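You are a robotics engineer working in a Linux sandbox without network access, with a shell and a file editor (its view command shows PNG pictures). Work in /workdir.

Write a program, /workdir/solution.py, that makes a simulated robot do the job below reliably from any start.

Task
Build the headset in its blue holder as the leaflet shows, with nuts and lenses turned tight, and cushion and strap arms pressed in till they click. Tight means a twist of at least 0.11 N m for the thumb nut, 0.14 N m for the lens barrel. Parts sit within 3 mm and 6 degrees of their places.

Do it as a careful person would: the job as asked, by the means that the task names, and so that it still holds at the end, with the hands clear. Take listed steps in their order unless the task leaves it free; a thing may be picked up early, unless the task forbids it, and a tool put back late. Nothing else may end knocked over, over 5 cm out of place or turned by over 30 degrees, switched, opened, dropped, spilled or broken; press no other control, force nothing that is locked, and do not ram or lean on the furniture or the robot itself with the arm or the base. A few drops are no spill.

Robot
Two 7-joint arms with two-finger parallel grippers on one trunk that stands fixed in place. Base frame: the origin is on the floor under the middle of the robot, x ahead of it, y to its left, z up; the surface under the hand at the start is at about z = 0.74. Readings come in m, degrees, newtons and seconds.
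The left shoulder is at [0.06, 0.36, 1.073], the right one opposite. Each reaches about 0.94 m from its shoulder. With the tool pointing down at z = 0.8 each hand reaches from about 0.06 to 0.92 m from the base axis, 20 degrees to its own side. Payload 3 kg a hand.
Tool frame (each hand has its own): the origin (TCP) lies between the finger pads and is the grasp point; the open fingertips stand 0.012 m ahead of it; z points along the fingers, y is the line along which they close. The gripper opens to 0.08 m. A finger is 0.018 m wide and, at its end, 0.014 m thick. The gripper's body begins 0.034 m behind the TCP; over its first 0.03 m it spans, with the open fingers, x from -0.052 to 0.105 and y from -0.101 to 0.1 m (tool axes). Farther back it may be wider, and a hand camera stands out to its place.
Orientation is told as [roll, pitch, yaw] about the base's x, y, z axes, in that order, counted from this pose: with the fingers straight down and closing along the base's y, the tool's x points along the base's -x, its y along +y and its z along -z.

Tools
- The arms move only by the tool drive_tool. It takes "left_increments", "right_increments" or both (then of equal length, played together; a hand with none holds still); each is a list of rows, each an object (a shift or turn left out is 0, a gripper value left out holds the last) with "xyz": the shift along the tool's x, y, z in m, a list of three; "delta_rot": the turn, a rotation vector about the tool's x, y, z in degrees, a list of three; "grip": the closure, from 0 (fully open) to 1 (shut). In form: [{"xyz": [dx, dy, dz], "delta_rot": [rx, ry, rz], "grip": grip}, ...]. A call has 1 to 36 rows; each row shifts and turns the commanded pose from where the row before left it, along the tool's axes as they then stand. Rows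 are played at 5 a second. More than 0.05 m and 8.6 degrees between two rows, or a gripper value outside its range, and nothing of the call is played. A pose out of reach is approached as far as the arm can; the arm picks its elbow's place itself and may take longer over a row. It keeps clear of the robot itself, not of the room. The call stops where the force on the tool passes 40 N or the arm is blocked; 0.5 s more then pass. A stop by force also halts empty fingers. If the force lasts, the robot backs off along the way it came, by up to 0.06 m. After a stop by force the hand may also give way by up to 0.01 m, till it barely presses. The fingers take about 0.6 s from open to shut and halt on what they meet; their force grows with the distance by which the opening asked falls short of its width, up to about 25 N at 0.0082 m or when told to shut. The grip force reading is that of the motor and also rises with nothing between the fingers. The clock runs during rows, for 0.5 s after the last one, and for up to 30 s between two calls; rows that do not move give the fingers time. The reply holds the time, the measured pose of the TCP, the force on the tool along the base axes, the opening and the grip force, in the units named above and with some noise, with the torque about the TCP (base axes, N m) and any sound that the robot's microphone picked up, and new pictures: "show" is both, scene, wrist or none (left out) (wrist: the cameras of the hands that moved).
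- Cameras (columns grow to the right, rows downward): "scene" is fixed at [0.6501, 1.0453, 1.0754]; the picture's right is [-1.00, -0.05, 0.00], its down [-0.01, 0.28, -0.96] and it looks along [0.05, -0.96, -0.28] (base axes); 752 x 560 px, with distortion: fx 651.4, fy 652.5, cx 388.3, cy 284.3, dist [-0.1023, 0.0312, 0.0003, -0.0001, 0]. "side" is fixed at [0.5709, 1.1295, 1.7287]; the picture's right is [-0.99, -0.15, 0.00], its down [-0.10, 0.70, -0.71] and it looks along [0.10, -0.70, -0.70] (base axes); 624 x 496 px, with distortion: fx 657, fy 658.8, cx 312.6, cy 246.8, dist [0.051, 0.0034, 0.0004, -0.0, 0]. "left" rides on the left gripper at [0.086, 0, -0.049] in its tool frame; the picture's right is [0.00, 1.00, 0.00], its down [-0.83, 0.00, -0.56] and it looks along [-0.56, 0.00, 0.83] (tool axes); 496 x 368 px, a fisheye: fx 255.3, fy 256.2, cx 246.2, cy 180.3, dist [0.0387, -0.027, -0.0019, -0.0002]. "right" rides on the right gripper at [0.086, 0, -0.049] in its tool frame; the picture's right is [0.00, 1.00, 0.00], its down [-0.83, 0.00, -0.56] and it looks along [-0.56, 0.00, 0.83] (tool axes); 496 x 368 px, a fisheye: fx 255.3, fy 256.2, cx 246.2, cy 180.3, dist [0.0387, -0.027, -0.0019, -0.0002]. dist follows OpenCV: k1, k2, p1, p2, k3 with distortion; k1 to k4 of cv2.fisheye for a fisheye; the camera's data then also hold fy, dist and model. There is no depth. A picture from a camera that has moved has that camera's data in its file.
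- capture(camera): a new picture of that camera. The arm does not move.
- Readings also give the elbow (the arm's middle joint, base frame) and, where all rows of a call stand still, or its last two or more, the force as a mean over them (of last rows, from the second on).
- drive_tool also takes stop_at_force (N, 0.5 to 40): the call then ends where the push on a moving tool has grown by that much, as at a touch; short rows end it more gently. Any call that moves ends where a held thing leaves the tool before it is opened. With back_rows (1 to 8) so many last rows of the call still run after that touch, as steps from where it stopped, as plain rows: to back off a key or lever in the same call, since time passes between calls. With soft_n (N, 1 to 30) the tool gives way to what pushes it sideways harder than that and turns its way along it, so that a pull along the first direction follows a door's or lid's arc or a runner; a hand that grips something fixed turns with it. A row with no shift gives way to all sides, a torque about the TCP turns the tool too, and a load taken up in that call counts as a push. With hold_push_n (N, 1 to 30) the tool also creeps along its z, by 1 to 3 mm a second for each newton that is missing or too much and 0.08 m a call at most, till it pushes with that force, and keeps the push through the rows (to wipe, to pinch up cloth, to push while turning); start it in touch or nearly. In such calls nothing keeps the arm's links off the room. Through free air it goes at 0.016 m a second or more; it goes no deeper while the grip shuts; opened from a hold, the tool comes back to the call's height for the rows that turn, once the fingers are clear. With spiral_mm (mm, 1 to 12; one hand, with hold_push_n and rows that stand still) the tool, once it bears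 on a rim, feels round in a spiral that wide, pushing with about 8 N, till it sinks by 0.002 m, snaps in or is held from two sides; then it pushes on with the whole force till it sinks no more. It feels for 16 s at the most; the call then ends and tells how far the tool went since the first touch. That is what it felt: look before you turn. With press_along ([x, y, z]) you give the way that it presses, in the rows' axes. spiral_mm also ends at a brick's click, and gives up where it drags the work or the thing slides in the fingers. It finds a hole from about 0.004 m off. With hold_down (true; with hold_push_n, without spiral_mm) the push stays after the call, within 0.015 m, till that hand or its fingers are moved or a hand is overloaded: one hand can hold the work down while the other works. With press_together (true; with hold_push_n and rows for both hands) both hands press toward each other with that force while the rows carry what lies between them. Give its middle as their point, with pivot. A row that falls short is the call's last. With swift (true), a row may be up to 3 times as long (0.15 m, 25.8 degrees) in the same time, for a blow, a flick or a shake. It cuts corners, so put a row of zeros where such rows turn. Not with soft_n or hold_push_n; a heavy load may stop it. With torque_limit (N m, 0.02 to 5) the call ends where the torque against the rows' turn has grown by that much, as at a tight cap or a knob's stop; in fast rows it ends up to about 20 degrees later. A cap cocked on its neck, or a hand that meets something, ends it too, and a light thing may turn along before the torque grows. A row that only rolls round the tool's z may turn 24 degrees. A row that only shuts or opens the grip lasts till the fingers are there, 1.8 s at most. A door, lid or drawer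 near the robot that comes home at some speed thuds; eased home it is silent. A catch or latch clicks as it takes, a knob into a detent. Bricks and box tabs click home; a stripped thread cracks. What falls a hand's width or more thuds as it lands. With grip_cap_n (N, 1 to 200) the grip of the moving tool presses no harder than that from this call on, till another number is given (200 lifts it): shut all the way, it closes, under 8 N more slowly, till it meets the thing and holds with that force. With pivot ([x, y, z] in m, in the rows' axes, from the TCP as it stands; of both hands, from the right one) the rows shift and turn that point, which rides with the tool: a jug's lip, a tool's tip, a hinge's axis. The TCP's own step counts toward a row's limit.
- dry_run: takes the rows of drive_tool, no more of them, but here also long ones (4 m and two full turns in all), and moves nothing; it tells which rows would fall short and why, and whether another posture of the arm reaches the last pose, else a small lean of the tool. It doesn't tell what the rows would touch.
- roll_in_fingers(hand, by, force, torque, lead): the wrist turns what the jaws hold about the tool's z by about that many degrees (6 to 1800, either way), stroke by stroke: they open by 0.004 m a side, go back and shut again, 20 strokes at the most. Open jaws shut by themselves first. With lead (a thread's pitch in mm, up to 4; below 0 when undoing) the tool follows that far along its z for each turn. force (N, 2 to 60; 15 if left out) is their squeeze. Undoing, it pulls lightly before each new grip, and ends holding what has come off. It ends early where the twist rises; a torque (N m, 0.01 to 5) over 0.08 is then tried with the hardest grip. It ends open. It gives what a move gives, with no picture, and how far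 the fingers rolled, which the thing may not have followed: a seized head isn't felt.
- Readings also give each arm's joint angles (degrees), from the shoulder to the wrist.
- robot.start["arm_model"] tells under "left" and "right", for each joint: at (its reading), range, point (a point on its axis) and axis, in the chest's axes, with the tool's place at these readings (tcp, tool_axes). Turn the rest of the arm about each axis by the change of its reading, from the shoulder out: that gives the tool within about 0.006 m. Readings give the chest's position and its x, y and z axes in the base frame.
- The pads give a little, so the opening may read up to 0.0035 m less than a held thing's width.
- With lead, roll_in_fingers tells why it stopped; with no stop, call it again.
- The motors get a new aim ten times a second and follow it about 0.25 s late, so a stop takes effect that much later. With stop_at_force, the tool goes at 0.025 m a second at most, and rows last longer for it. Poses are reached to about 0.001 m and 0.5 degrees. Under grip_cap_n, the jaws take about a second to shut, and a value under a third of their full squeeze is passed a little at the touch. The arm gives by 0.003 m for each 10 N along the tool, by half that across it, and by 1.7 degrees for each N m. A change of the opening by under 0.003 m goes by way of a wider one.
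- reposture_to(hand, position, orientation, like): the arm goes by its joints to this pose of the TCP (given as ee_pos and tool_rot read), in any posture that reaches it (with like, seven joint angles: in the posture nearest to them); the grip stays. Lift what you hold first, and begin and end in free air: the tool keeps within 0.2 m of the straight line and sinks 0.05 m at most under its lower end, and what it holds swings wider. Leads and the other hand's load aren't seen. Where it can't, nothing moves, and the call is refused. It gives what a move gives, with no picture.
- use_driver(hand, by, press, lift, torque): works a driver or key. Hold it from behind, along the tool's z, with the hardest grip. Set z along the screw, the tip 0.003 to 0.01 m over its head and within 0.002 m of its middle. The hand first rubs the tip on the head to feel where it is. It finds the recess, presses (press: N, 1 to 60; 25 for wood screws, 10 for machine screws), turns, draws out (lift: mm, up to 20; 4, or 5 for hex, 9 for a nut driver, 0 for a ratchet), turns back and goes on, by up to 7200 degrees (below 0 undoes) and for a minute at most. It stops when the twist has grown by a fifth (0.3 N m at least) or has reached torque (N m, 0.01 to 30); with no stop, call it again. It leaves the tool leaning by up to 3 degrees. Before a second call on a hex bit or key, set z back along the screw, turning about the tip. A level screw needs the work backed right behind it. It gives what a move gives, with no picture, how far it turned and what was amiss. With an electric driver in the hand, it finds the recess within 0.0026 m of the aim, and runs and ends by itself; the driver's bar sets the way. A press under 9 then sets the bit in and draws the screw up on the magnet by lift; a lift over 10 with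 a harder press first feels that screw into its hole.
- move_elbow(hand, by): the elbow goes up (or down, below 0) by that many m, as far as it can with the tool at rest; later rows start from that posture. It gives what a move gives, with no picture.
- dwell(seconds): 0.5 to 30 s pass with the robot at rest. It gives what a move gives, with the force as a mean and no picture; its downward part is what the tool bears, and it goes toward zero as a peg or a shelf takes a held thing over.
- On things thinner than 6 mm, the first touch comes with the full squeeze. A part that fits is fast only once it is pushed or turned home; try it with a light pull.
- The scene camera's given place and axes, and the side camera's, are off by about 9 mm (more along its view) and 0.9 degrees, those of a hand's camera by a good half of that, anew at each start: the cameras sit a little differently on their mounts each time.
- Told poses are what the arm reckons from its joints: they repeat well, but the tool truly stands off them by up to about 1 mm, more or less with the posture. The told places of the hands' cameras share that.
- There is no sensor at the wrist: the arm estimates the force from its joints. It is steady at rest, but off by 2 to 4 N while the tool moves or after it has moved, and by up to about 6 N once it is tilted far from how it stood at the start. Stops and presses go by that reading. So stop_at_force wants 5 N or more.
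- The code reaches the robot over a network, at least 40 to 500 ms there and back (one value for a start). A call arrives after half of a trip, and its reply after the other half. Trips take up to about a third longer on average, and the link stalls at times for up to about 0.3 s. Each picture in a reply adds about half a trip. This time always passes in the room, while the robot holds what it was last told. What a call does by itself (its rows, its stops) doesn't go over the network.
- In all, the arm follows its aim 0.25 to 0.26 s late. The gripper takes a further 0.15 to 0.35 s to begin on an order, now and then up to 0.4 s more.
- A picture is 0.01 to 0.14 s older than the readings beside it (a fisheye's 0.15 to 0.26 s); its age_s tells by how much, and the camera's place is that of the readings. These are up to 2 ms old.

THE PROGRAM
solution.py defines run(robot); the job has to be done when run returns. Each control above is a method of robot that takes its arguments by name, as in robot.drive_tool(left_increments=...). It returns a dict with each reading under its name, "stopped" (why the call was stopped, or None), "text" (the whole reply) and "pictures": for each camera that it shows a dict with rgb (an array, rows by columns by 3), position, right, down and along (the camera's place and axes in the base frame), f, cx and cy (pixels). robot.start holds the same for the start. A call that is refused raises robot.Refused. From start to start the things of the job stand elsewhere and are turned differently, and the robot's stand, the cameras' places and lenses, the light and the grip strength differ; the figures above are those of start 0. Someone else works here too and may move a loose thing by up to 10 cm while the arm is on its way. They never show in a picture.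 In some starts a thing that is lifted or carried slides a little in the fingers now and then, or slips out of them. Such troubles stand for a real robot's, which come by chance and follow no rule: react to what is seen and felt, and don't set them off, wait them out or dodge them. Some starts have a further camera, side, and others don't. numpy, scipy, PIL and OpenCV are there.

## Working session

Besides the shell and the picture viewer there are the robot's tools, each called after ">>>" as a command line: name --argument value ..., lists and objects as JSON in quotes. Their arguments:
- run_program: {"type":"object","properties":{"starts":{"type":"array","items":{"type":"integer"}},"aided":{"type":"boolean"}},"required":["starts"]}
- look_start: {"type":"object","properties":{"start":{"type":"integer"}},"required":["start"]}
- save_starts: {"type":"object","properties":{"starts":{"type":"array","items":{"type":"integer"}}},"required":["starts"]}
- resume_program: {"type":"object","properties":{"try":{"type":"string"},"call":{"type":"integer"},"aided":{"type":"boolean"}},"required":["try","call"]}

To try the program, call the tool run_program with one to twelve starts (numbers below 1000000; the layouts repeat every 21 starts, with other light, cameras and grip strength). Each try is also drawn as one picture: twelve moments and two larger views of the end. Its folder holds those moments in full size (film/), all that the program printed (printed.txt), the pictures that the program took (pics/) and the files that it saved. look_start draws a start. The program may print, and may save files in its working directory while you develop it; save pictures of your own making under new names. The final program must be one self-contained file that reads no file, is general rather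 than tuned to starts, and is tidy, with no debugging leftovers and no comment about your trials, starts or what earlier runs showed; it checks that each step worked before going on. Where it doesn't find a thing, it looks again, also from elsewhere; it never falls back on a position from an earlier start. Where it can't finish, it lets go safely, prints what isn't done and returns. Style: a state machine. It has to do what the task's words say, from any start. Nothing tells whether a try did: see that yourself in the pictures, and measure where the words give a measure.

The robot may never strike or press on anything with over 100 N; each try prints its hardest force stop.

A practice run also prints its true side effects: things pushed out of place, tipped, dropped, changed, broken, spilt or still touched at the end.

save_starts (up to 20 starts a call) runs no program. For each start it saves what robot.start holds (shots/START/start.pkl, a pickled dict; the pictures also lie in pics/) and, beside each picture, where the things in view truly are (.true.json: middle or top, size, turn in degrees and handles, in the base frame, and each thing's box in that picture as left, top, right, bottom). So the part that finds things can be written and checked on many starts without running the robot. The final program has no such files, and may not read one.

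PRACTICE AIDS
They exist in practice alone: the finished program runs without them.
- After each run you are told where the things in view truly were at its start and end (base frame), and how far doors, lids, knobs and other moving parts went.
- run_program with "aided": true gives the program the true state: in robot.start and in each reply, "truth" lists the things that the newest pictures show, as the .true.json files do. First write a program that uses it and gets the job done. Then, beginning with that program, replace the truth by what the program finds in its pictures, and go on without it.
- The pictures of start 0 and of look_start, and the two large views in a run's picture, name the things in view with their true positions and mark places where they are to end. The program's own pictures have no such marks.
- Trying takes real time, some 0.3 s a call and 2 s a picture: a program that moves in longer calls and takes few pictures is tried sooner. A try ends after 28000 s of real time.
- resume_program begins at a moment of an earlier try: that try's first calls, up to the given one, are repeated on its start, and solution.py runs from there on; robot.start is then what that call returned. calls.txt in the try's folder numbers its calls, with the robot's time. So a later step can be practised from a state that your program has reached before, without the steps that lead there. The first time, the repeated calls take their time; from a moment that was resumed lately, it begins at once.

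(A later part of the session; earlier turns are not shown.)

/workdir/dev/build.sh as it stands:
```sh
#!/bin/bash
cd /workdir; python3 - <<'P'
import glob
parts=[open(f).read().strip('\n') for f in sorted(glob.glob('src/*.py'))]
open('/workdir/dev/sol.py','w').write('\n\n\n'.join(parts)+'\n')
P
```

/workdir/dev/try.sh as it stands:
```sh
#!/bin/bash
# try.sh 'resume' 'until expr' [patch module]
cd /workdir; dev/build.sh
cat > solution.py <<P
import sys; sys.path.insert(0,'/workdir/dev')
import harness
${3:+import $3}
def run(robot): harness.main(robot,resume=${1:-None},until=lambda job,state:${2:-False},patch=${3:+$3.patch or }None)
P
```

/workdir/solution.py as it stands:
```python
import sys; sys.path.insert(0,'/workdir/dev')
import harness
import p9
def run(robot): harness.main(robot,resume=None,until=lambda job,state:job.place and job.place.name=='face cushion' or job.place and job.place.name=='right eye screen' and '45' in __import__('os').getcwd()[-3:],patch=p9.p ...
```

```bash
cd /workdir; cat src/40_vision.py
```

```text
# ---------------------------------------------------------------- seeing

GAMMA = 2.2
# Colours as logarithms of brightness, red to green and blue to green, all against the bench's:
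# where the colour lies when it is dull, where when it glares, and how far it scatters.
COLOURS = {
    'bench': ((-0.5, -0.01, 0.01), (0.2, 0.0, 0.0), (0.12, 0.025, 0.03)),
    'blue': ((-0.6, -0.34, 0.39), (-0.05, -0.2, 0.22), (0.2, 0.05, 0.06)),
    'brass': ((-0.65, 0.25, -1.3), (0.45, 0.06, -0.2), (0.3, 0.05, 0.13)),
    'dark': ((-1.9, -0.04, 0.07), (-0.55, -0.04, 0.07), (0.2, 0.06, 0.07)),
    'foam': ((-0.5, -0.05, 0.09), (-0.05, -0.05, 0.09), (0.15, 0.03, 0.04)),
    'green': ((-0.75, -0.72, -0.28), (-0.25, -0.3, -0.1), (0.25, 0.1, 0.08)),
    'grey': ((-0.15, -0.05, 0.09), (0.25, -0.05, 0.08), (0.12, 0.025, 0.03)),
    'label': ((-0.1, -0.05, 0.08), (0.6, -0.01, 0.02), (0.1, 0.03, 0.04)),
    'navy': ((-1.4, -0.26, 0.6), (-0.5, -0.08, 0.2), (0.3, 0.07, 0.08)),
    'orange': ((-0.45, 0.38, -0.46), (0.1, 0.2, -0.16), (0.22, 0.05, 0.07)),
    'teal': ((-0.85, -0.26, 0.16), (0.1, -0.16, 0.12), (0.2, 0.05, 0.05)),
    'white': ((0.2, -0.03, 0.05), (0.6, 0.0, 0.0), (0.1, 0.04, 0.05)),
}
BENCH_Z = 740.0
BENCH_LOW, BENCH_HIGH = np.array([490.0, -650.0]), np.array([1000.0, 750.0])


def plane_points(low, high, step, z):
    """A level grid of points, indexed by x and y."""
    x, y = np.meshgrid(np.arange(low[0], high[0], step), np.arange(low[1], high[1], step), indexing='ij')
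    return np.stack([x, y, np.full(x.shape, z)], -1)


def gripper_boxes(width):
    """The gripper as boxes in the tool's frame, each a low and a high corner; fingers first."""
    boxes = []
    for side in (-1, 1):
        for half, inner, outer, back, tip in ((9, 0, 14.5, -4, 12), (9.5, 8, 19, -12, -4),
                                              (10, 12, 24, -20, -12), (10.5, 0, 27.5, -34, -20)):
            ys = sorted([side * (width / 2 + inner), side * (width / 2 + outer)])
            boxes.append(((-half, ys[0], back), (half, ys[1], tip)))
    boxes += [((-23, -102, -110), (23, 102, -34)), ((-53, -18, -84), (-23, 18, -43)),
              ((74, -17, -84), (113, 17, -47))]
    return np.array(boxes, float)


class View:
    """A picture of a hand's camera, with where it was taken from and the things known to cover the bench."""

    def __init__(self, picture, tool, mount, width, covers=()):
        self.picture, self.tool, self.width, self.covers = picture, tool, width, covers
        self.rgb = np.ascontiguousarray(picture['rgb'])
        self.smooth = cv2.GaussianBlur((self.rgb.astype(np.float32) / 255) ** GAMMA, (0, 0), 0.6)
        self.focal = np.array([picture['f'], picture.get('fy', picture['f'])])
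        self.centre = np.array([picture['cx'], picture['cy']])
        self.remount(mount)
        self.tones, self.maps = None, {}

    def likeness(self, colour, shade=0.0):
        """A map of how much the picture looks like one of the colours, from 0 to 1; a shade may darken it."""
        if self.tones is None:
            logs = np.log(cv2.GaussianBlur(self.rgb.astype(np.float32), (0, 0), 0.7) + 6)
            tones = np.dstack([logs.mean(-1), logs[..., 0] - logs[..., 1], logs[..., 2] - logs[..., 1]])
            points = plane_points(BENCH_LOW + [20, 170], BENCH_HIGH - [20, 170], 8, BENCH_Z).reshape(-1, 3)
            points = points[self.shows(points, self.covers)]
            points = points[np.argsort(np.linalg.norm(points - self.eye, axis=1))[:2500]]
            bench = self.sample(tones, self.project(points)[None])[0] if len(points) else tones[180]
            self.tones = tones - np.median(bench, 0)
        if (colour, shade) not in self.maps:
            dull, glaring, scatter = np.array(COLOURS[colour], np.float32)
            off, span = (self.tones - dull) / scatter, (glaring - dull) / scatter
            off -= np.clip(off @ span / (span @ span), 0, 1)[..., None] * span
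            off[..., 0] -= np.clip(off[..., 0], -shade / scatter[0], 0)
            self.maps[colour, shade] = 1 / (1 + np.sum(off * off, -1) / 6) ** 3
        return self.maps[colour, shade]

    def colour_match(self, shape, pose, others=(), fitted=False):
        """How well the colours of a thing at this pose are borne out. A fitted one lies in the hand's shadow."""
        shares, averted = [], pose[2, 2] < 0.5 and unit(apply(inverse(pose), self.eye))[2] < 0.4
        for colour, points in (averted and shape.body or shape.swatches).items():
            if not (fitted and colour == 'bench'):
                points = apply(pose, points)
                values = self.sample(self.likeness(colour, 0.5 * fitted), self.project(points)[None])[0]
                shares.append(np.where(self.shows(points, others), values, 0.25).mean())
        return float(np.prod(shares) ** (1 / len(shares)))

    def slants(self):
        """A blurred map of the edges in the picture, as the products of their normals' parts."""
        logs = np.log(self.smooth.mean(-1) + 0.01)
        x, y = cv2.Sobel(logs, -1, 1, 0), cv2.Sobel(logs, -1, 0, 1)
        return cv2.GaussianBlur(np.dstack([x * x, 2 * x * y, y * y]) / (x * x + y * y + 1.0)[..., None], (0, 0), 1.8)

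    def rough_match(self, shape, axes, origins):
        """For many poses of a thing at once, how well its colours and its edges show, as a logarithm."""
        def pixels(points):
            return self.project(origins[:, None] + points @ axes.transpose(0, 2, 1))

        def colours(swatches):
            return np.mean([np.log(self.sample(self.likeness(colour, 0.3), pixels(np.array(points))).mean(1) + 0.1)
                            for colour, points in swatches.items() if colour != 'bench'], 0)

        eyes = (self.eye - origins)[:, None] @ axes
        match = colours(shape.swatches)
        if shape.body:
            match = np.where(unit(eyes)[:, 0, 2] < 0.4, colours(shape.body), match)
        some = np.random.default_rng(0).choice(len(shape.points), 120, p=shape.weights / shape.weights.sum())
        points, faces = shape.points[some], shape.faces[some]
        facing = np.einsum('npj,pkj->npk', eyes - points, faces)
        seen, there = (facing[..., 0] >= 0) & (facing[..., 1] <= 0), pixels(points)
        x, y = np.moveaxis(unit(pixels(points + shape.tangents[some]) - there), -1, 0)
        edges = np.sum(self.sample(self.slants, there) * np.dstack([y * y, -x * y, x * x]), -1)
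        return match + np.log(np.sum(edges * seen, 1) / (seen.sum(1) + 1) + 0.05)

    def remount(self, mount):
        self.mount = mount
        self.camera = self.tool @ mount
        self.eye = self.camera[:3, 3]

    def project(self, points):
        q = (points - self.eye) @ self.camera[:3, :3]
        r = np.maximum(np.hypot(q[..., 0], q[..., 1]), 1e-9)
        angle = np.minimum(np.arctan2(r, q[..., 2]), 1.35)
        k, square = self.picture['dist'], angle * angle
        bent = angle * (1 + square * (k[0] + square * (k[1] + square * (k[2] + square * k[3]))))
        return q[..., :2] * (bent / r)[..., None] * self.focal + self.centre

    def sample(self, image, pixels):
        pixels = pixels.astype(np.float32)
        return cv2.remap(image, pixels[..., 0], pixels[..., 1], cv2.INTER_LINEAR, borderMode=cv2.BORDER_REPLICATE)

    def shows(self, points, things=()):
        """Which points are in the picture and hidden neither by the gripper nor by the things."""
        pixels = self.project(points)
        seen = np.all((pixels > 5) & (pixels < np.array(self.rgb.shape[1::-1]) - 6), -1)
        seen &= np.linalg.norm((pixels - self.centre) / self.focal, axis=-1) < 1.0
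        eye = self.mount[:3, 3]
        way = apply(inverse(self.tool), points) - eye
        way = np.where(np.abs(way) < 1e-6, 1e-6, way)
        for low, high in gripper_boxes(self.width)[:9]:
            a, b = (low - 1.2 - eye) / way, (high + 1.2 - eye) / way
            enter, leave = np.minimum(a, b).max(-1), np.maximum(a, b).min(-1)
            seen &= ~((enter < leave) & (enter < 1) & (leave > 0))
        for shape, pose in things:
            back = inverse(pose)
            seen[seen] = ~shape.hides(apply(back, points[seen]), apply(back, self.eye))
        return seen

    def edges(self, things, others=()):
        """The edge samples of the things that are in view: points, tangents, signs, weights."""
        found = []
        for shape, pose in things:
            to_eye = apply(inverse(pose), self.eye) - shape.points
            facing = np.einsum('nkj,nj->nk', shape.faces, to_eye)
            keep = (facing[:, 0] >= 0) & (facing[:, 1] <= 0)
            keep &= np.abs(np.sum(unit(to_eye) * shape.tangents, 1)) < 0.96
            points = apply(pose, shape.points + shape.bulges * unit(np.cross(shape.tangents, to_eye)))
            keep[keep] = self.shows(points[keep], list(things) + list(others))
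            found.append(np.c_[points, shape.tangents @ pose[:3, :3].T, shape.signs, shape.weights][keep])
        return np.concatenate(found)

    def profiles(self, edges, reach):
        """The picture's contrast across each edge sample, at every half pixel out to the reach."""
        pixels = self.project(edges[:, :3])
        along = unit(self.project(edges[:, :3] + 0.5 * edges[:, 3:6]) - pixels)
        across = np.c_[along[:, 1], -along[:, 0]]
        steps = np.arange(-reach - 0.5, reach + 0.6, 0.5)
        line = pixels[:, None] + steps[None, :, None] * across[:, None]
        colour = sum(self.sample(self.smooth, line + k * along[:, None]) for k in (-1.2, 0, 1.2)) / 3
        slope = colour[:, 2:] - colour[:, :-2]
        bright = slope.mean(-1)
        hue = np.linalg.norm(slope - bright[..., None], axis=-1)
        sign = edges[:, 6:7]
        contrast = np.where(sign == 0, np.hypot(bright, hue), np.maximum(sign * bright, 0))
        level = colour[:, 1:-1].mean(-1) ** (1 / GAMMA)
        strength = contrast / (contrast + GAMMA * level ** (GAMMA - 1) * (0.004 + 0.025 * level) + 1e-6)
        return across, contrast, strength

    def measure(self, edges, reach, about):
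        """How far each edge sample moves across itself, in pixels, for each motion of a frame; and its profiles."""
        across, contrast, strength = self.profiles(edges, reach)
        points = edges[:, :3]
        pixels = self.project(points)
        gradient = np.stack([np.sum((self.project(points + 0.1 * axis) - pixels) * across, 1) / 0.1
                             for axis in about[:3, :3].T], 1)
        return np.c_[gradient, np.radians(np.cross(apply(inverse(about), points), gradient))], contrast, strength


class Views(list):
    """Several views that serve as one. Each edge sample ends with the number of its view."""

    def edges(self, things, others=()):
        found = [view.edges(things, others) for view in self]
        return np.concatenate([np.c_[edges, np.full(len(edges), number)] for number, edges in enumerate(found)])

    def measure(self, edges, reach, about):
        found = [self[int(number)].measure(edges[edges[:, -1] == number], reach, about) for number in np.unique(edges[:, -1])]
        return [np.concatenate(arrays) for arrays in zip(*found)]

    def colour_match(self, shape, pose, others=(), fitted=False):
        return float(np.mean([view.colour_match(shape, pose, others, fitted) for view in self]))


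def nearest_peaks(contrast, strength):
    """For each profile, the offset in pixels of its best peak near the middle, and its strength."""
    offsets = (np.arange(contrast.shape[1]) - contrast.shape[1] // 2) * 0.5
    peak = (contrast[:, 1:-1] >= contrast[:, :-2]) & (contrast[:, 1:-1] > contrast[:, 2:])
    merit = peak * strength[:, 1:-1] * np.exp(-0.5 * (offsets[1:-1] / 1.6) ** 2)
    best, rows = merit.argmax(1) + 1, np.arange(len(contrast))
    before, at, after = (contrast[rows, best + k] for k in (-1, 0, 1))
    fine = 0.25 * (before - after) / np.minimum(before - 2 * at + after, -1e-6)
    return offsets[best] + np.clip(fine, -0.25, 0.25), strength[rows, best] * (merit.max(1) > 0)


GUESSES = special.ndtri(qmc.Halton(6, seed=0).random(2000).clip(0.01, 0.99)) * 1.2
Fit = collections.namedtuple('Fit', 'change support count information')


def align(view, things, about, sigma, others=(), search=True):
    """The common motion of the things that best lays their edges on those in the picture.

    sigma is the expected shift along and turn about each axis of the frame 'about'. The result's
    change is that motion in the base frame, its support the share of edges that were found.
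    """
    sigma = np.array(sigma, float)
    edges = view.edges(things, others)
    if len(edges) < 8:
        return Fit(np.eye(4), 0.0, 0, np.zeros((6, 6)))

    def moved(six):
        change = about @ motion(six) @ inverse(about)
        return change, np.c_[apply(change, edges[:, :3]), edges[:, 3:6] @ change[:3, :3].T, edges[:, 6:]]

    six = np.zeros(6)
    for scale in (1.0, 0.45, 0.18) if search else ():
        now = moved(six)[1][::max(1, len(edges) // 200)]
        rates, _, strength = view.measure(now, 20, about)
        step = scale * math.sqrt(np.mean(np.sum((rates * sigma) ** 2, 1)))
        strength = ndimage.gaussian_filter1d(strength ** 2, max(0.5, 0.5 * step), axis=1)
        tries = np.r_[np.zeros((1, 6)), GUESSES * sigma * scale]
        cells = np.clip(np.rint(2 * tries @ rates.T).astype(int) + 40, 0, 80)
        merit = strength[np.arange(len(now)), cells] @ now[:, 7] / now[:, 7].sum()
        six = six + tries[np.argmax(merit - 0.002 * np.sum(((six + tries) / sigma) ** 2, 1))]
    if search:
        change = moved(six)[0]
        edges = view.edges([(shape, change @ pose) for shape, pose in things], others)
        if len(edges) < 8:
            return Fit(np.eye(4), 0.0, 0, np.zeros((6, 6)))
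        edges = moved(six_of(inverse(motion(six))))[1]
    for tolerance in 1.5, 1.0, 0.7, 0.5, 0.5:
        change, now = moved(six)
        rates, contrast, strength = view.measure(now, 4, about)
        offsets, strength = nearest_peaks(contrast, strength)
        rates = np.c_[rates, now[:, 6]]
        bloom, extra = 0.0, np.zeros(7)
        for _ in range(3):
            weights = now[:, 7] * strength ** 2 / (1 + ((offsets - rates @ extra) / tolerance) ** 2) ** 2
            weights = weights * 3.0 / (1 + len(now) / 150)
            information = rates.T @ (rates * weights[:, None])
            prior = 1 / np.r_[sigma, 0.3] ** 2
            extra = np.linalg.solve(information + np.diag(prior),
                                    rates.T @ (weights * offsets) - prior * np.r_[six, bloom])
        six = six + extra[:6]
    found = strength * np.exp(-0.5 * ((offsets - rates @ extra) / 0.7) ** 2)
    support = float(np.average(found, weights=now[:, 7]))
    information = information[:6, :6] - np.outer(information[:6, 6], information[6, :6]) / (information[6, 6] + prior[6])
    return Fit(moved(six)[0], support, len(now), information)


def colour_peaks(view, shape, z, low, high, count, yaws):
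    """The upright poses between two corners of the bench where a thing's colours match best."""
    step = 2.0 if shape.radius < 40 else 3.5
    rim = int((shape.radius + 20) / step) + 2
    low, high = np.maximum(low, view.eye[:2] - 520), np.minimum(high, view.eye[:2] + 520)
    if np.any(high - low < 2 * step):
        return []
    cells = plane_points(low - rim * step, high + rim * step, step, z)
    size = np.array(cells.shape[:2]) - 2 * rim
    seen = view.shows(cells[::3, ::3].reshape(-1, 3)).reshape(cells[::3, ::3].shape[:2])
    seen = np.repeat(np.repeat(seen, 3, 0), 3, 1)[:cells.shape[0], :cells.shape[1]]
    layers = {}
    for colour, points in shape.swatches.items():
        for height in {point[2] for point in points}:
            values = view.sample(view.likeness(colour), view.project(cells + [0, 0, height]))
            layers[colour, height] = np.where(seen, values, np.float32(0.15))
    yaws = np.arange(*yaws or (0, max(shape.period, 1)), min(15.0, math.degrees(1.6 * step / shape.radius)))
    best, best_yaw = np.zeros(size, np.float32), np.zeros(size)
    for yaw in yaws:
        match = np.ones(size, np.float32)
        for colour, points in shape.swatches.items():
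            total = np.zeros(size, np.float32)
            for (i, j), point in zip(np.rint(apply(placed(yaw=yaw), points)[:, :2] / step).astype(int) + rim, points):
                total += layers[colour, point[2]][i:i + size[0], j:j + size[1]]
            match *= total / len(points)
        best_yaw[match > best] = yaw
        best = np.maximum(best, match)
    best = cv2.GaussianBlur(best, (0, 0), 0.8) ** (1 / len(shape.swatches))
    peaks = []
    for _ in range(count):
        i, j = np.unravel_index(best.argmax(), size)
        if best[i, j] < 0.3:
            break
        peaks.append(placed(*cells[i + rim, j + rim], best_yaw[i, j]))
        cv2.circle(best, (int(j), int(i)), int(min(shape.radius + 5, 30) / step), 0, -1)
    return peaks


Sighting = collections.namedtuple('Sighting', 'merit pose')
LYING, TUMBLED = (2.5, 2.5, 0.3, 0.1, 0.1, 5.0), (3.0, 3.0, 3.0, 4.0, 4.0, 4.0)


def on_bench(pose):
    """Whether a pose is that of a thing that stands upright on the bare bench."""
    return np.allclose(pose[2], [0, 0, 1, BENCH_Z])


def lying(shape, pose, doubt):
    """How far off a thing that lies at a pose may be, along and about each axis."""
    swing = min(5.0, math.degrees(doubt / shape.radius))
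    if on_bench(pose):
        return doubt, doubt, 0.3, 0.1, 0.1, swing if shape.period else 0.01
    return np.repeat([doubt, swing], 3) / 2


def sighting(view, shape, guess, sigma, others=()):
    """A thing's pose near a guess, and how well its edges and colours bear it out."""
    sigma = np.array(sigma, float)
    sigma[5] = min(sigma[5], math.degrees(sigma[0] / shape.radius)) if shape.period else 0.01
    fit = align(view, [(shape, guess)], guess, sigma, others)
    pose = fit.change @ guess
    return Sighting(fit.support * view.colour_match(shape, pose, others), pose)


def sightings(view, shape, z, low=BENCH_LOW, high=BENCH_HIGH, count=3, sigma=LYING, others=(), yaws=None):
    """Where the picture shows such a thing lying between two corners of the bench, best first."""
    turns = [0] if yaws else {0: [0], 90: [0, 22, 45, 67], 180: [0], 360: [0, 180]}[shape.period]
    found = [max((sighting(view, shape, guess @ placed(yaw=yaw), sigma, others) for yaw in turns),
                 key=lambda seen: seen.merit) for guess in colour_peaks(view, shape, z, low, high, count, yaws)]
    return sorted(found, key=lambda seen: -seen.merit)


def relief(things):
    """A map of how high the things reach, a cell to two millimetres, without their thin ridges."""
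    heights = np.full((800, 600), BENCH_Z, np.float32)
    tops = [[apply(pose, np.c_[ring, np.full(len(ring), high)]) for ring in (outline, *holes)]
            for shape, pose in things for _, high, outline, holes in shape.prisms]
    for rings in sorted(tops, key=lambda rings: rings[0][:, 2].max()):
        cv2.fillPoly(heights, [np.rint(ring[:, :2] / 2 + [0, 400]).astype(np.int32) for ring in rings], rings[0][:, 2].max())
    return cv2.erode(heights, np.ones((3, 3)))


def clues(views, shape, spin, spot, reach, others, loose):
    """The poses near a spot that the views roughly bear out: turned by a spin, and if loose with any lean.

    A guess is the place of the middle, the gap to what lies below, two leans and a turn.
    """
    random, solid = np.random.default_rng(0), solid_points(shape)
    corners = np.r_[solid[spatial.ConvexHull(solid).vertices], solid[::math.ceil(len(solid) / 40)]]
    freedom, heights = np.array([1, 1, loose, loose, loose, 1]), relief(others)
    twins = [apply(pose, shape.middle)[:2] for other, pose in others if other is shape]

    def ground(points):
        return views[0].sample(heights, points[..., :2] / 2 + [0, 400])

    def poses(guesses):
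        lean, yaw = (Rotation.from_rotvec(guesses[:, 3:] * axes, degrees=True) for axes in ((1, 1, 0), UP))
        axes = (lean * yaw).as_matrix() @ turn(spin)
        origins = np.c_[guesses[:, :2] - axes[:, :2] @ shape.middle, np.zeros(len(axes))]
        points = origins[:, None] + corners @ axes.transpose(0, 2, 1)
        origins[:, 2] = (ground(points) - points[..., 2]).max(1) + np.abs(guesses[:, 2])
        return axes, origins

    def merits(guesses):
        axes, origins = poses(guesses)
        match = np.mean([view.rough_match(shape, axes, origins) for view in views], 0)
        taken = sum(np.linalg.norm(guesses[:, :2] - twin, axis=1) < 13 for twin in twins)
        astray = np.sum((guesses[:, :2] - spot[:2]) ** 2, 1) / reach ** 2 + 5 * (ground(guesses[None])[0] < BENCH_Z - 0.5)
        return match - taken - 0.3 * astray - 0.003 * np.abs(guesses[:, 2]) - 0.001 * np.hypot(guesses[:, 3], guesses[:, 4])

    count = round((2000 + 100 * reach) * (1 if loose else 0.3))
    guesses = random.uniform(-1, 1, (count, 6)) * [reach, reach, 1, 60, 60, 180] * freedom + [*spot[:2], 0, 0, 0, 0]
    guesses[:, 2] = 20 * guesses[:, 2] ** 3
    guesses[:, 3:5] *= random.random((count, 1))
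    guesses = guesses[np.argsort(-merits(guesses))]
    for scale in 1, 0.8, 0.6, 0.4, 0.25, 0.12:
        kept = round(scale * count / 30) + 10
        steps = scale * random.normal(size=(kept, 20, 6)) * [6, 6, 3, *[min(20, 500 / shape.radius)] * 3] * freedom
        steps[:, 0] = 0
        tries = guesses[:kept, None] + steps
        found = merits(tries.reshape(-1, 6)).reshape(kept, -1)
        guesses = tries[np.arange(kept), found.argmax(1)][np.argsort(-found.max(1))]
    distinct = []
    for pose in map(frame, *poses(guesses)):
        if all(np.linalg.norm(apply(pose - other, corners), axis=1).mean() > 8 for other in distinct):
            distinct.append(pose)
    return distinct[:6]


def tumbled_sighting(views, shape, spins, spot, reach, others):
    """How a thing lies near a spot, by several views: turned by one of the spins, and maybe leaning on other things.

    Unless its faces differ in colour, the colours only tell where it lies, and the edges how.
    """
    solid, seen, colours = solid_points(shape), [], []
    for spin, loose in itertools.product(spins, (False, True)):
        for guess in clues(views, shape, spin, spot, reach, others, loose):
            about = frame(np.eye(3), apply(guess, shape.middle))
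            fit = align(views, [(shape, guess)], about, TUMBLED if loose else LYING, others)
            pose = (fit.change @ about if loose else levelled(fit.change @ about, about[2, 3])) @ inverse(about) @ guess
            points = apply(pose, solid)
            free, over = room(np.maximum(points, [-np.inf, -np.inf, BENCH_Z + 3]), others), points[:, 2].min() - BENCH_Z
            odd = max(-free / 3.5, -over / 6, min(free, over) / 10, 0.33 * loose)
            astray = math.dist(about[:2, 3], spot[:2]) / reach
            seen.append(Sighting(fit.support / (1 + odd ** 2 + 0.3 * astray ** 2), pose))
            colours.append(views.colour_match(shape, pose, others, True) ** 0.5)
    if not shape.body:
        middles = [apply(pose, shape.middle) for _, pose in seen]
        colours = np.max((spatial.distance.cdist(middles, middles) < 10) * colours, 1)
    merit, pose = max(((merit * colour, pose) for (merit, pose), colour in zip(seen, colours)), key=lambda sight: sight[0])
    flat = levelled(pose, BENCH_Z)
    upright = np.abs(apply(pose - flat, solid)).max() < 4.5 and room(apply(raised(flat, 3), solid), others) > 1
    return Sighting(merit, flat if upright else pose)
```

```bash
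cd /workdir; cat src/00_head.py src/50_arm.py; cat dev/harness.py; cat dev/dr.py dev/ev.py
```

```text
"""Builds the headset in its holder with two arms and their hand cameras.

The parts are found and lined up by laying the edges of their models on the pictures. A state machine
(Job) takes the places in the order of the leaflet: it fetches a part, lowers it into its seat, screws
or clicks it home where that is needed, and looks whether it sits there before it goes on.

Lengths are in millimetres and angles in degrees. A pose is a 4 x 4 matrix.
"""
import collections
import contextlib
import functools
import itertools
import math

import cv2
import numpy as np
from scipy import ndimage, optimize, spatial, special
from scipy.spatial.transform import Rotation
from scipy.stats import qmc
# ---------------------------------------------------------------- the arms

MOUNT = frame(np.stack([(0, 1, 0), unit(np.array([-0.8267, 0, -0.5626])), unit(np.array([-0.5626, 0, 0.8267]))], 1),
              [86, 0, -49])
WRIST = 207.0
WIDEST = 80.0
STILL = {'xyz': [0, 0, 0]}
RESTING_JOINTS = [-29, 12, 0, 108, 0, 60, -29]


class Dropped(Exception):
    """The part has left the fingers."""


class Blocked(Exception):
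    """An arm did not get where it was sent, or its order was refused."""


def swing_and_twist(pose):
    """A tool's attitude as the lean of its axis from straight down, and the turn before that lean."""
    axis = np.cross([0, 0, -1.0], pose[:3, 2])
    swing = unit(axis) * math.degrees(math.atan2(np.linalg.norm(axis), -pose[2, 2]))
    return swing, yaw_of(turn(swing).T @ pose[:3, :3] @ DOWN)


def attitude(swing, twist):
    return turn(swing) @ turn([0, 0, twist]) @ DOWN


def closure(opening):
    return float(np.clip(1 - opening / WIDEST, 0, 1))


def straight(start, end, step, turn_step=6.0):
    """Poses along the straight way between two poses, without the first."""
    spin = turn_of(start[:3, :3].T @ end[:3, :3])
    count = max(1, math.ceil(distance(start, end) / step), math.ceil(np.linalg.norm(spin) / turn_step))
    return [frame(start[:3, :3] @ turn(spin * s), start[:3, 3] * (1 - s) + end[:3, 3] * s)
            for s in np.arange(1, count + 1) / count]


def row_between(start, end):
    step = six_of(inverse(start) @ end)
    return {'xyz': (step[:3] / 1000).tolist(), 'delta_rot': step[3:].tolist()}


def rolls(angle):
    """Rows that roll a tool about its own axis and let it come to rest."""
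    count = math.ceil(abs(angle) / 23.5)
    return [{'delta_rot': [0, 0, angle / count]} for _ in range(count)] + [STILL]


class Arm:
    """One arm with its gripper and camera. Both arms share the newest readings.

    The joints stick and slip by a few tenths of a millimetre. So rows count from the aim, the
    pose that the arm is held to, which follows the readings only in part.
    """

    def __init__(self, robot, hand, readings):
        self.robot, self.hand, self.readings = robot, hand, readings
        self.side = 1 if hand == 'left' else -1
        self.shoulder = np.array(readings['chest position']) * 1000 + [60, self.side * 360, 0]
        self.rest = frame(DOWN, [600, self.side * 660, 1020])
        self.mount, self.covers = MOUNT, ()
        self.aim = self.pose
        self.clicked = False
        self.load_width = None

    @property
    def pose(self):
        axes = Rotation.from_euler('xyz', self.readings[self.hand + '_tool_rot'], degrees=True).as_matrix()
        return frame(axes @ DOWN, np.array(self.readings[self.hand + '_ee_pos']) * 1000)

    @property
    def width(self):
        return self.readings[self.hand + '_width'] * 1000

    @property
    def tangled(self):
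        """Whether the shoulder has swung round toward the end of its range."""
        return abs(self.readings[self.hand + '_joint angles'][0]) > 100

    def spare_reach(self, pose):
        """How much farther the wrist could be from the shoulder."""
        way = self.shoulder - apply(pose, [0, 0, -WRIST])
        along = way @ pose[:3, 2]
        return 719 - math.hypot(along, math.sqrt(max(way @ way - along * along, 0)) - 88)

    def spare_bend(self, pose):
        """How much farther, roughly, the wrist could bend the tool outward."""
        x, y, z = apply(pose, [0, 0, -WRIST]) - self.shoulder
        outward = math.degrees(math.asin(pose[:2, 2] @ unit([x, y])))
        return 0.136 * math.hypot(x, y) + 0.095 * z - 0.94 * outward - 8.5

    def twist(self, pose):
        """The tool's turn about its axis, and how far that is from the middle of the wrist's range."""
        x, y, _ = apply(pose, [0, 0, -WRIST]) - self.shoulder
        middle = math.degrees(math.atan2(y, x)) - self.side * 45
        off = wrap(swing_and_twist(pose)[1] - middle)
        return middle + off, off

    def spare_twist(self, pose):
        return 164 - abs(self.twist(pose)[1])

    def arc(self, start, end, finer):
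        """Poses from one pose to another, so many to a row, that keep the wrist in its range and on a straight way."""
        swings = np.array([swing_and_twist(pose)[0] for pose in (start, end)])
        twists = np.array([self.twist(pose)[0] for pose in (start, end)])
        wrists = np.array([apply(pose, [0, 0, -WRIST]) for pose in (start, end)])
        turning = abs(twists[1] - twists[0]) + np.linalg.norm(swings[1] - swings[0])
        count = max(1, math.ceil((distance(start, end) + 1.5 * np.linalg.norm(swings[1] - swings[0])) / 35),
                    math.ceil(turning / 7.5))
        poses = []
        for s in np.linspace(0, 1, finer * count + 1):
            mix = np.array([1 - s, s])
            axes = attitude(mix @ swings, mix @ twists)
            x, y, _ = mix @ wrists + WRIST * axes[:, 2]
            poses.append(frame(axes, [x, y, mix @ [start[2, 3], end[2, 3]]]))
        return poses

    def call(self, control, **arguments):
        try:
            reply = getattr(self.robot, control)(**arguments)
        except self.robot.Refused as refusal:
            raise Blocked() from refusal
        self.readings.update(reply)
        self.clicked |= 'snap' in reply['text'] or 'click' in reply['text']
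        self.aim = self.pose
        return reply

    def drive(self, rows, **options):
        """Plays rows; tells why they stopped short, or None."""
        for first in range(0, len(rows), 36):
            aim = self.aim
            reply = self.call('drive_tool', **{self.hand + '_increments': rows[first:first + 36]}, **options)
            if self.load_width is not None and (self.width < self.load_width - 7 or 'left the' in str(reply['stopped'])):
                self.load_width = None
                raise Dropped()
            if reply['stopped'] or 'out of reach' in reply['text']:
                return reply['stopped'] or 'out of reach'
            for row in rows[first:first + 36]:
                aim = aim @ motion(np.r_[np.array(row.get('xyz', NOWHERE)) * 1000, row.get('delta_rot', NOWHERE)])
            error = six_of(inverse(aim) @ self.pose)
            self.aim = aim @ motion(0.4 * error) if np.abs(error).max() < 1.3 else aim
        return None

    def settle(self):
        """Takes the drift of a long way out of the aim. The tool has to be in free air."""
        error = six_of(inverse(self.aim) @ self.pose)
        self.aim = self.aim @ motion(error - np.clip(error, -0.5, 0.5))

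    def follow(self, poses, grips=None, **options):
        """Goes through the poses, with new openings at some."""
        rows = [row_between(a, b) for a, b in itertools.pairwise([self.aim] + poses)] + [dict(STILL)]
        for index, opening in (grips or {}).items():
            rows[index]['grip'] = closure(opening)
        return self.drive(rows, **options)

    def move(self, pose, step=15.0, **options):
        return self.follow(straight(self.aim, pose, step), **options)

    def rise(self, height):
        """Goes straight up, and toward the shoulder where the arm is too short for that."""
        pose = raised(self.pose, height)
        inward = unit((self.shoulder - pose[:3, 3]) * [1, 1, 0])
        return self.move(shifted(pose, inward * max(0, 3 - self.spare_reach(pose))))

    def untangle(self):
        """Goes up, and by the joints into the posture of rest."""
        self.rise(self.rest[2, 3] - self.pose[2, 3])
        self.call('reposture_to', hand=self.hand, position=(self.rest[:3, 3] / 1000).tolist(), orientation=[0, 0, 0],
                  like=RESTING_JOINTS)

    def set_opening(self, opening):
        self.load_width = None
        self.drive([{'grip': closure(opening)}, STILL])

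    def stroke(self, start, opening, angle=0.0, squeeze=None):
        """Opens and winds back to a pose on the same axis; then grips and rolls forward by an angle."""
        self.load_width = None
        wind = self.twist(self.aim)[0] - self.twist(start)[0]
        rows = [{'grip': closure(opening)}, row_between(self.aim, start @ placed(yaw=-wind))] + rolls(wind)
        if angle:
            rows += [{'grip': closure(squeeze)}, STILL] + rolls(angle)
        return self.drive(rows)

    def view(self, picture):
        told = Rotation.from_matrix(np.stack([picture[axis] for axis in ('right', 'down', 'along')], 1))
        return View(picture, frame(told.as_matrix() @ MOUNT[:3, :3].T, self.pose[:3, 3]), self.mount, self.width, self.covers)

    def look(self):
        return self.view(self.robot.capture(camera=self.hand)['pictures'][self.hand])

    def viewpoint(self, target, yaw, tilt, gap):
        """The tool's pose that has the target in the middle of the picture, a gap from the camera."""
        axes = turn([0, 0, yaw]) @ turn([0, tilt, 0]) @ DOWN
        return frame(axes, target - axes @ apply(MOUNT, [0, 0, gap]))


def calibrate(arm, views, shape, guess):
    """Sets the camera's true mount from views of one thing on the bench; gives that thing's pose, or None."""
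    pose, doubt = guess, np.array([8, 8, 8, 0.6, 0.6, 2])
    wobble = np.diag(np.array([0.3, 0.3, 0.3, 0.06, 0.06, 0.06]) ** 2)
    for share in 1, 0.6, 0.35, 0.15, 0.15:
        seen = []
        for view in views:
            view.remount(arm.mount)
            fit = max((align(view, [(shape, pose)], pose, doubt * k) for k in {share, 0.15}), key=lambda fit: fit.support)
            if fit.support > (0.3 if share > 0.5 else 0.5):
                weight = np.linalg.inv(np.linalg.inv(fit.information + 1e-3 * np.eye(6)) + wobble) * fit.support ** 2 * 2
                seen.append((view.tool, inverse(view.camera) @ fit.change @ pose, np.linalg.cholesky(weight).T))
        if len(seen) < 3 and share < 0.5:
            return None
        level = levelled(pose, BENCH_Z)

        def errors(x):
            mount, back = MOUNT @ motion(x[:6]), inverse(level @ motion(x[6:]))
            return np.concatenate([root @ six_of(back @ tool @ mount @ there) for tool, there, root in seen]
                                  + [x / [6, 6, 10, 0.7, 0.7, 0.7, 20, 20, 0.4, 0.08, 0.08, 5]])

        x = optimize.least_squares(errors, np.zeros(12), loss='soft_l1', f_scale=2.0).x
        arm.mount, pose = MOUNT @ motion(x[:6]), level @ motion(x[6:])
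    for view in views:
        view.remount(arm.mount)
    return levelled(pose, BENCH_Z)
"""dev wrapper: logs calls and fits, checkpoints the job at each state, resumes"""
import sys,os,pickle,json,time,io,traceback,glob
sys.path.insert(0,'/workdir/dev')
import numpy as np, sol
from sol import *
np.set_printoptions(suppress=True,linewidth=220,precision=2)
LOG=open('log.txt','w'); FITS=[]; REPLIES=[]
def log(*a): print(*a,file=LOG,flush=True)
def f(x,n=1): return '['+' '.join(('%.*f'%(n,v)) for v in np.ravel(x))+']'
def short(t):
    for a,b in (('stopped in row','STOP'),(' (left hand)',''),(' (right hand)',''),(': the force on the tool changed by as much as was asked',' force'),("; the commanded pose now lies on the row's line, as far along as the tool got",''),('; the commanded pose is now the measured one',' cmd=meas')): t=t.replace(a,b)
    return t
class Wrap:
    def __init__(s,robot,n): s.r=robot; s.start=robot.start; s.n=n; s.job=None; s.Refused=robot.Refused
    def __getattr__(s,name):
        def call(**k):
            s.n+=1
            try: r=getattr(s.r,name)(**k)
            except Exception as e: log('#%d'%s.n,name,'REFUSED',e); raise
            for p in r.get('pictures',{}).values(): p['n']=s.n
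            h=k.get('hand') or k.get('camera') or ('left' if 'left_increments' in k else 'right')
            o=' '.join('%s=%s'%(a.replace('stop_at_force','saf'),b) for a,b in k.items() if 'increments' not in a and a not in('hand','camera','press_along'))
            extra=[l for l in r['text'].split('\n') if l.strip() and not l.startswith(('left_','right_','chest ','t:')) and 'allow a turn' not in l and 'pics/' not in l]
            if h+'_ee_pos' in r:
                ax=Rotation.from_euler('xyz',r[h+'_tool_rot'],degrees=True).as_matrix()@DOWN; T=frame(ax,np.array(r[h+'_ee_pos'])*1e3); j=s.job; rel=''
                if j is not None and j.held is not None and j.plan is not None: rel='pg'+f(np.r_[(inverse(j.holder)@T@j.held)[:3,3]-(inverse(j.holder)@j.plan.goal)[:3,3],turn_of(inverse(j.holder)@T@j.held@inverse(j.plan.goal)@j.holder)],2)
                log('  #%d %.0fs'%(s.n,r['t']),h[0].upper(),name if name!='drive_tool' else '%dr'%len(k[h+'_increments']),o or '',f(T[:3,3]),rel or f(r[h+'_tool_rot']),'w%.1f'%(r[h+'_width']*1e3),'F',f(r[h+'_ft_force']),'Tz %.2f'%r[h+'_torque'][2],'q'+f(r[h+'_joint angles'],0),short(' | '.join(extra))[:400])
            if r.get('stopped') and 'changed by as much' not in r['stopped']: log('      STOPPED',r['stopped'])
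            if name=='capture' and 'truth' in r and s.job.plan is not None:
                j=s.job; T=r['truth']; T=T['things'] if isinstance(T,dict) else T; w=j.part.kind.name.split()[-1]; near=j.plan.arm.pose[:2,3]
                hit=sorted([t for t in T if t['name'].endswith(w)],key=lambda t:np.hypot(*(np.array(t['centre'][:2])*1e3-near)))[:1]
                for t in hit: log('      TRUE',t['name'],t['centre'],'yaw',t['yaw'],'tilt',t['tilt'],t['foot_top_z'])
            elif h+'_ee_pos' not in r and name!='capture': log('  #%d'%s.n,name,' | '.join(extra)[:400])
            return r
        return call
def names(job):
    d={id(p.kind.shape):p.kind.name for p in job.places}; d.update({id(job.holder_shape):'holder',id(job.cover_shape):'cover',id(job.stand_shape):'stand',id(job.leaflet_shape):'leaflet'}); return d
def shapes(job):
    d={p.kind.name:p.kind.shape for p in job.places}; d.update(holder=job.holder_shape,stand=job.stand_shape,leaflet=job.leaflet_shape); return d
def save(job,state,n):
    class P(pickle.Pickler):
        def persistent_id(s,o):
            if isinstance(o,Kind): return ('kind',o.name)
            if isinstance(o,Place): return ('place',o.name)
            if isinstance(o,Arm): return ('arm',o.hand)
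    os.makedirs('ck',exist_ok=True)
    d={k:v for k,v in vars(job).items() if k not in('arms','places','views') and not isinstance(v,Shape) and not callable(v)}
    P(open('ck/%d.pkl'%n,'wb')).dump((d,[p.filled for p in job.places],[a.mount for a in job.arms],state))
def load(job,path):
    class U(pickle.Unpickler):
        def persistent_load(s,i): return {'kind':{p.kind.name:p.kind for p in job.places},'place':{p.name:p for p in job.places},'arm':{a.hand:a for a in job.arms}}[i[0]][i[1]]
    d,fl,ms,state=U(open(path,'rb')).load(); vars(job).update(d)
    for p,x in zip(job.places,fl): p.filled=x is not None and x is not False
    for a,m in zip(job.arms,ms): a.mount=m; a.covers=job.assembly()[:1] if job.holder is not None else ()
    for p in job.loose:
        if not hasattr(p,'face_down'): p.face_down=False; p.grasps=p.kind.grasps
    if job.plan and not (job.plan.grasp.landing is None or isinstance(job.plan.grasp.landing,np.ndarray)):
        g=job.plan.grasp; job.plan=job.plan._replace(grasp=Grasp(g[0],g[1],g[3],g[4]))
    return state
def main(robot,resume=None,until=None,patch=None):
    n=resume[1] if resume else 0
    w=Wrap(robot,n); w.start=dict(w.start); w.start.setdefault('pictures',{})
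    if resume and 'left_ee_pos' not in w.start: w.start=dict(w.dwell(seconds=.5))
    job=Job(w); w.job=job; N=names(job); state='find_holder'
    if resume: state=load(job,'/workdir/runs/%s/ck/%d.pkl'%resume); log('resumed',resume,state)
    raw=sol.align
    def al(view,things,about,sigma,*a,**k):
        r=raw(view,things,about,sigma,*a,**k); st=[x.name for x in traceback.extract_stack()]
        if 'sightings' not in st and 'calibrate' not in st and not isinstance(view,Views):
            log('     fit p%s'%view.picture.get('n'),N.get(id(things[0][0])),'sup %.2f n%d'%(r.support,r.count),f(six_of(inverse(about)@r.change@about),2))
            FITS.append((view.picture.get('n'),view.tool,view.mount,view.width,[(N.get(id(s)),r.change@p) for s,p in things],[(N.get(id(s)),p) for s,p in (a[0] if a else k.get('others',()))]))
        return r
    sol.align=al
    raw2=sol.sightings
    def si(view,shape,*a,**k):
        r=raw2(view,shape,*a,**k)
        if state in('relocate','search') and [x for x in r if x.merit>.15] and shape is job.part.kind.shape or state in('find_holder','find_leaflet'): log('     seen p%s'%view.picture.get('n'),N.get(id(shape)),[(round(x.merit,2),f(six_of(x.pose)[[0,1,5]],0)) for x in r if x.merit>.1])
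        return r
    raw3=sol.tumbled_sighting; TUM=[]
    def ts(views,shape,spins,spot,reach,others):
        r=raw3(views,shape,spins,spot,reach,others)
        log('     TUMBLED',[v.picture.get('n') for v in views],N.get(id(shape)),'merit %.2f'%r.merit,'NEAR' if reach<130 else 'FAR',r.pose is not None and (f(apply(r.pose,shape.middle))+' yaw %.0f tilt %.0f'%(yaw_of(r.pose),tilt_of(r.pose))+' flat'*on_bench(r.pose)))
        b=job.part.kind.badge
        if b and r.pose is not None: log('       badge %.2f'%raw(views,[(b,r.pose)],r.pose,SEATED,others).support)
        TUM.append(([(v.picture.get('n'),v.tool,v.mount,v.width) for v in views],N.get(id(shape)),spins,spot,reach,[(N.get(id(s)),p) for s,p in others],r.merit,r.pose)); pickle.dump(TUM,open('tumbled.pkl','wb'))
        return r
    sol.tumbled_sighting=ts
    sol.sightings=si; sol.print=lambda *a:(print(*a),log(*a))
    if patch: patch(job,log)
    t0=time.time()
    try:
        while state:
            save(job,state,w.n); P=job.plan
            log('%s @%d'%(state.upper(),w.n),*([job.place.name,'<-',job.part.kind.name,P.arm.hand,'tilt %.0f'%(180-tilt_of(P.grasp.pose)),'final' if P.final else 'stage','cost %.1f'%P.cost,'open',P.opening,f(np.r_[job.part.pose[:3,3],yaw_of(job.part.pose),tilt_of(job.part.pose)]),'DOWN'*getattr(job.part,'face_down',0)] if state=='approach' else []))
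            if until and until(job,state): break
            was=state
            state=job.step(getattr(job,state))
            state=state and state.__name__
            if was=='survey':
                log('  mounts',[f(six_of(inverse(MOUNT)@a.mount),2) for a in job.arms],'holder',f(six_of(job.holder),2)); log('  parts',[(p.kind.name.split()[-1],None if p.pose is None else f(np.r_[p.pose[:2,3],yaw_of(p.pose)],0)) for p in job.loose])
            if was=='find_leaflet': log('  leaflet',f(six_of(job.stand@inverse(LEAN))))
    except Stuck as e: log('STUCK',e); print('STUCK',e)
    except Exception: log(traceback.format_exc()); print(traceback.format_exc()[-1500:])
    finally: pickle.dump(FITS,open('fits.pkl','wb'))
    print('done',[p.name for p in job.places if p.filled][-1:],'calls',w.n,'real %.0f'%(time.time()-t0))
"""compact story of flips and drops"""
import sys,glob,re
for pat in sys.argv[1:]:
  a=pat.split('_')
  for f in sorted(glob.glob('/workdir/runs/%03d_start%s/log.txt'%(int(a[0]),a[1] if len(a)>1 else '*'))):
    print(f.split('/')[3],end=''); true=''; k=0; on=False
    for l in open(f):
        w=l.split()
        if not w: continue
        if w[0]=='TRUE': true=l
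        if w[0] in('FLIP','DROP'): on=True; print('\n ',w[0],w[2] if w[2:] and w[2] not in('row','flipped') else w[1],re.sub(' +',' ',l[l.find('at [')+3:].strip()) if 'row' in l else '',end=' ')
        if w[0]=='TUMBLED':
            k+=1
            if 'NEAR' in l:
                c=[round(x*1e3) for x in eval(true[true.index('['):true.index(']')+1])] if true else [0,0,0]; T=true.split(); m=re.search(r'merit (\S+) \w+ \[(.*?)\] yaw \S+ tilt (\d+)( flat)?',l)
                d=max(abs(float(x)-y) for x,y in zip(m[2].split(),c))
                print('<%d m%s t%s%s/%s z%d%s>'%(k-1,m[1][1:],m[3],'f'*bool(m[4]),T[T.index('tilt')+1] if true else '',c[2]-740,' OFF%d'%d if d>3.5 else ''),end=' ')
        if w[0]=='badge': print('b'+w[1][1:],end=' ')
        if w[0] in('SKIP','Giving','no','flip'): print('!'+l.strip()[:40],end=' ')
        m=re.match(r'([A-Z_]+) @(\d+)',l)
        if m and on and m[1] not in('CHOOSE','RECOVER','EXAMINE','PICK','TIGHTEN','SCREW','RUN_DOWN','CLICK'):
            print(m[1][:3].lower()+(m[2] if m[1] in('APPROACH','RELOCATE') else ''),end=' ')
            if m[1]=='INSPECT': on=False; print('OK',end=' ')
    print()
"""compact list of the unusual events of runs"""
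import sys,re,glob
for pat in sys.argv[1:]:
  a=pat.split('_')
  for f in sorted(glob.glob('/workdir/runs/%03d_start%s/log.txt'%(int(a[0]),a[1] if len(a)>1 else '*'))):
    out=[]; cur=''; prev=''; tight=0
    for l in open(f):
        w=l.split()
        if not w: continue
        if l.startswith('APPROACH'):
            x=l.split('<-')[1].split(); i=x.index('tilt'); cur=x[i-2][:3]+x[i-1][0].upper()
            if 'stage' in l: out.append('>'+cur)
        if w[0] in('RELOCATE','RECOVER','BACK_OFF','PUT_BACK','SEARCH','PRESS','GIVE_UP','DRAG','RESEAT','RIGHT_UP') or w[0]=='INSERT' and prev=='INSERT' or w[0]=='CHOOSE' and prev=='APPROACH': out.append('%s:%s%s'%(cur,w[0].lower(),w[1]))
        if w[0]=='TIGHTEN': tight+=1
        if w[0]=='INSPECT' and tight: out+=['%s:tight%d'%(cur,tight)] if tight>1 else []; tight=0
        if w[0]=='STOPPED' and 'rose to' not in l: out.append('[%s]'%' '.join(w[1:])[:90])
        for k in('thud','crack','out of reach','REFUSED','Traceback'):
            if k in l: out.append('[%s %s]'%(k,w[0]))
        if re.match('[A-Z_]+ @',l): prev=w[0]
    s=' '.join(out); print(f.split('/')[3],s[:1500])
```

```bash
cd /workdir; dev/try.sh None False; cat solution.py
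```

```text
import sys; sys.path.insert(0,'/workdir/dev')
import harness

def run(robot): harness.main(robot,resume=None,until=lambda job,state:False,patch=None)
```

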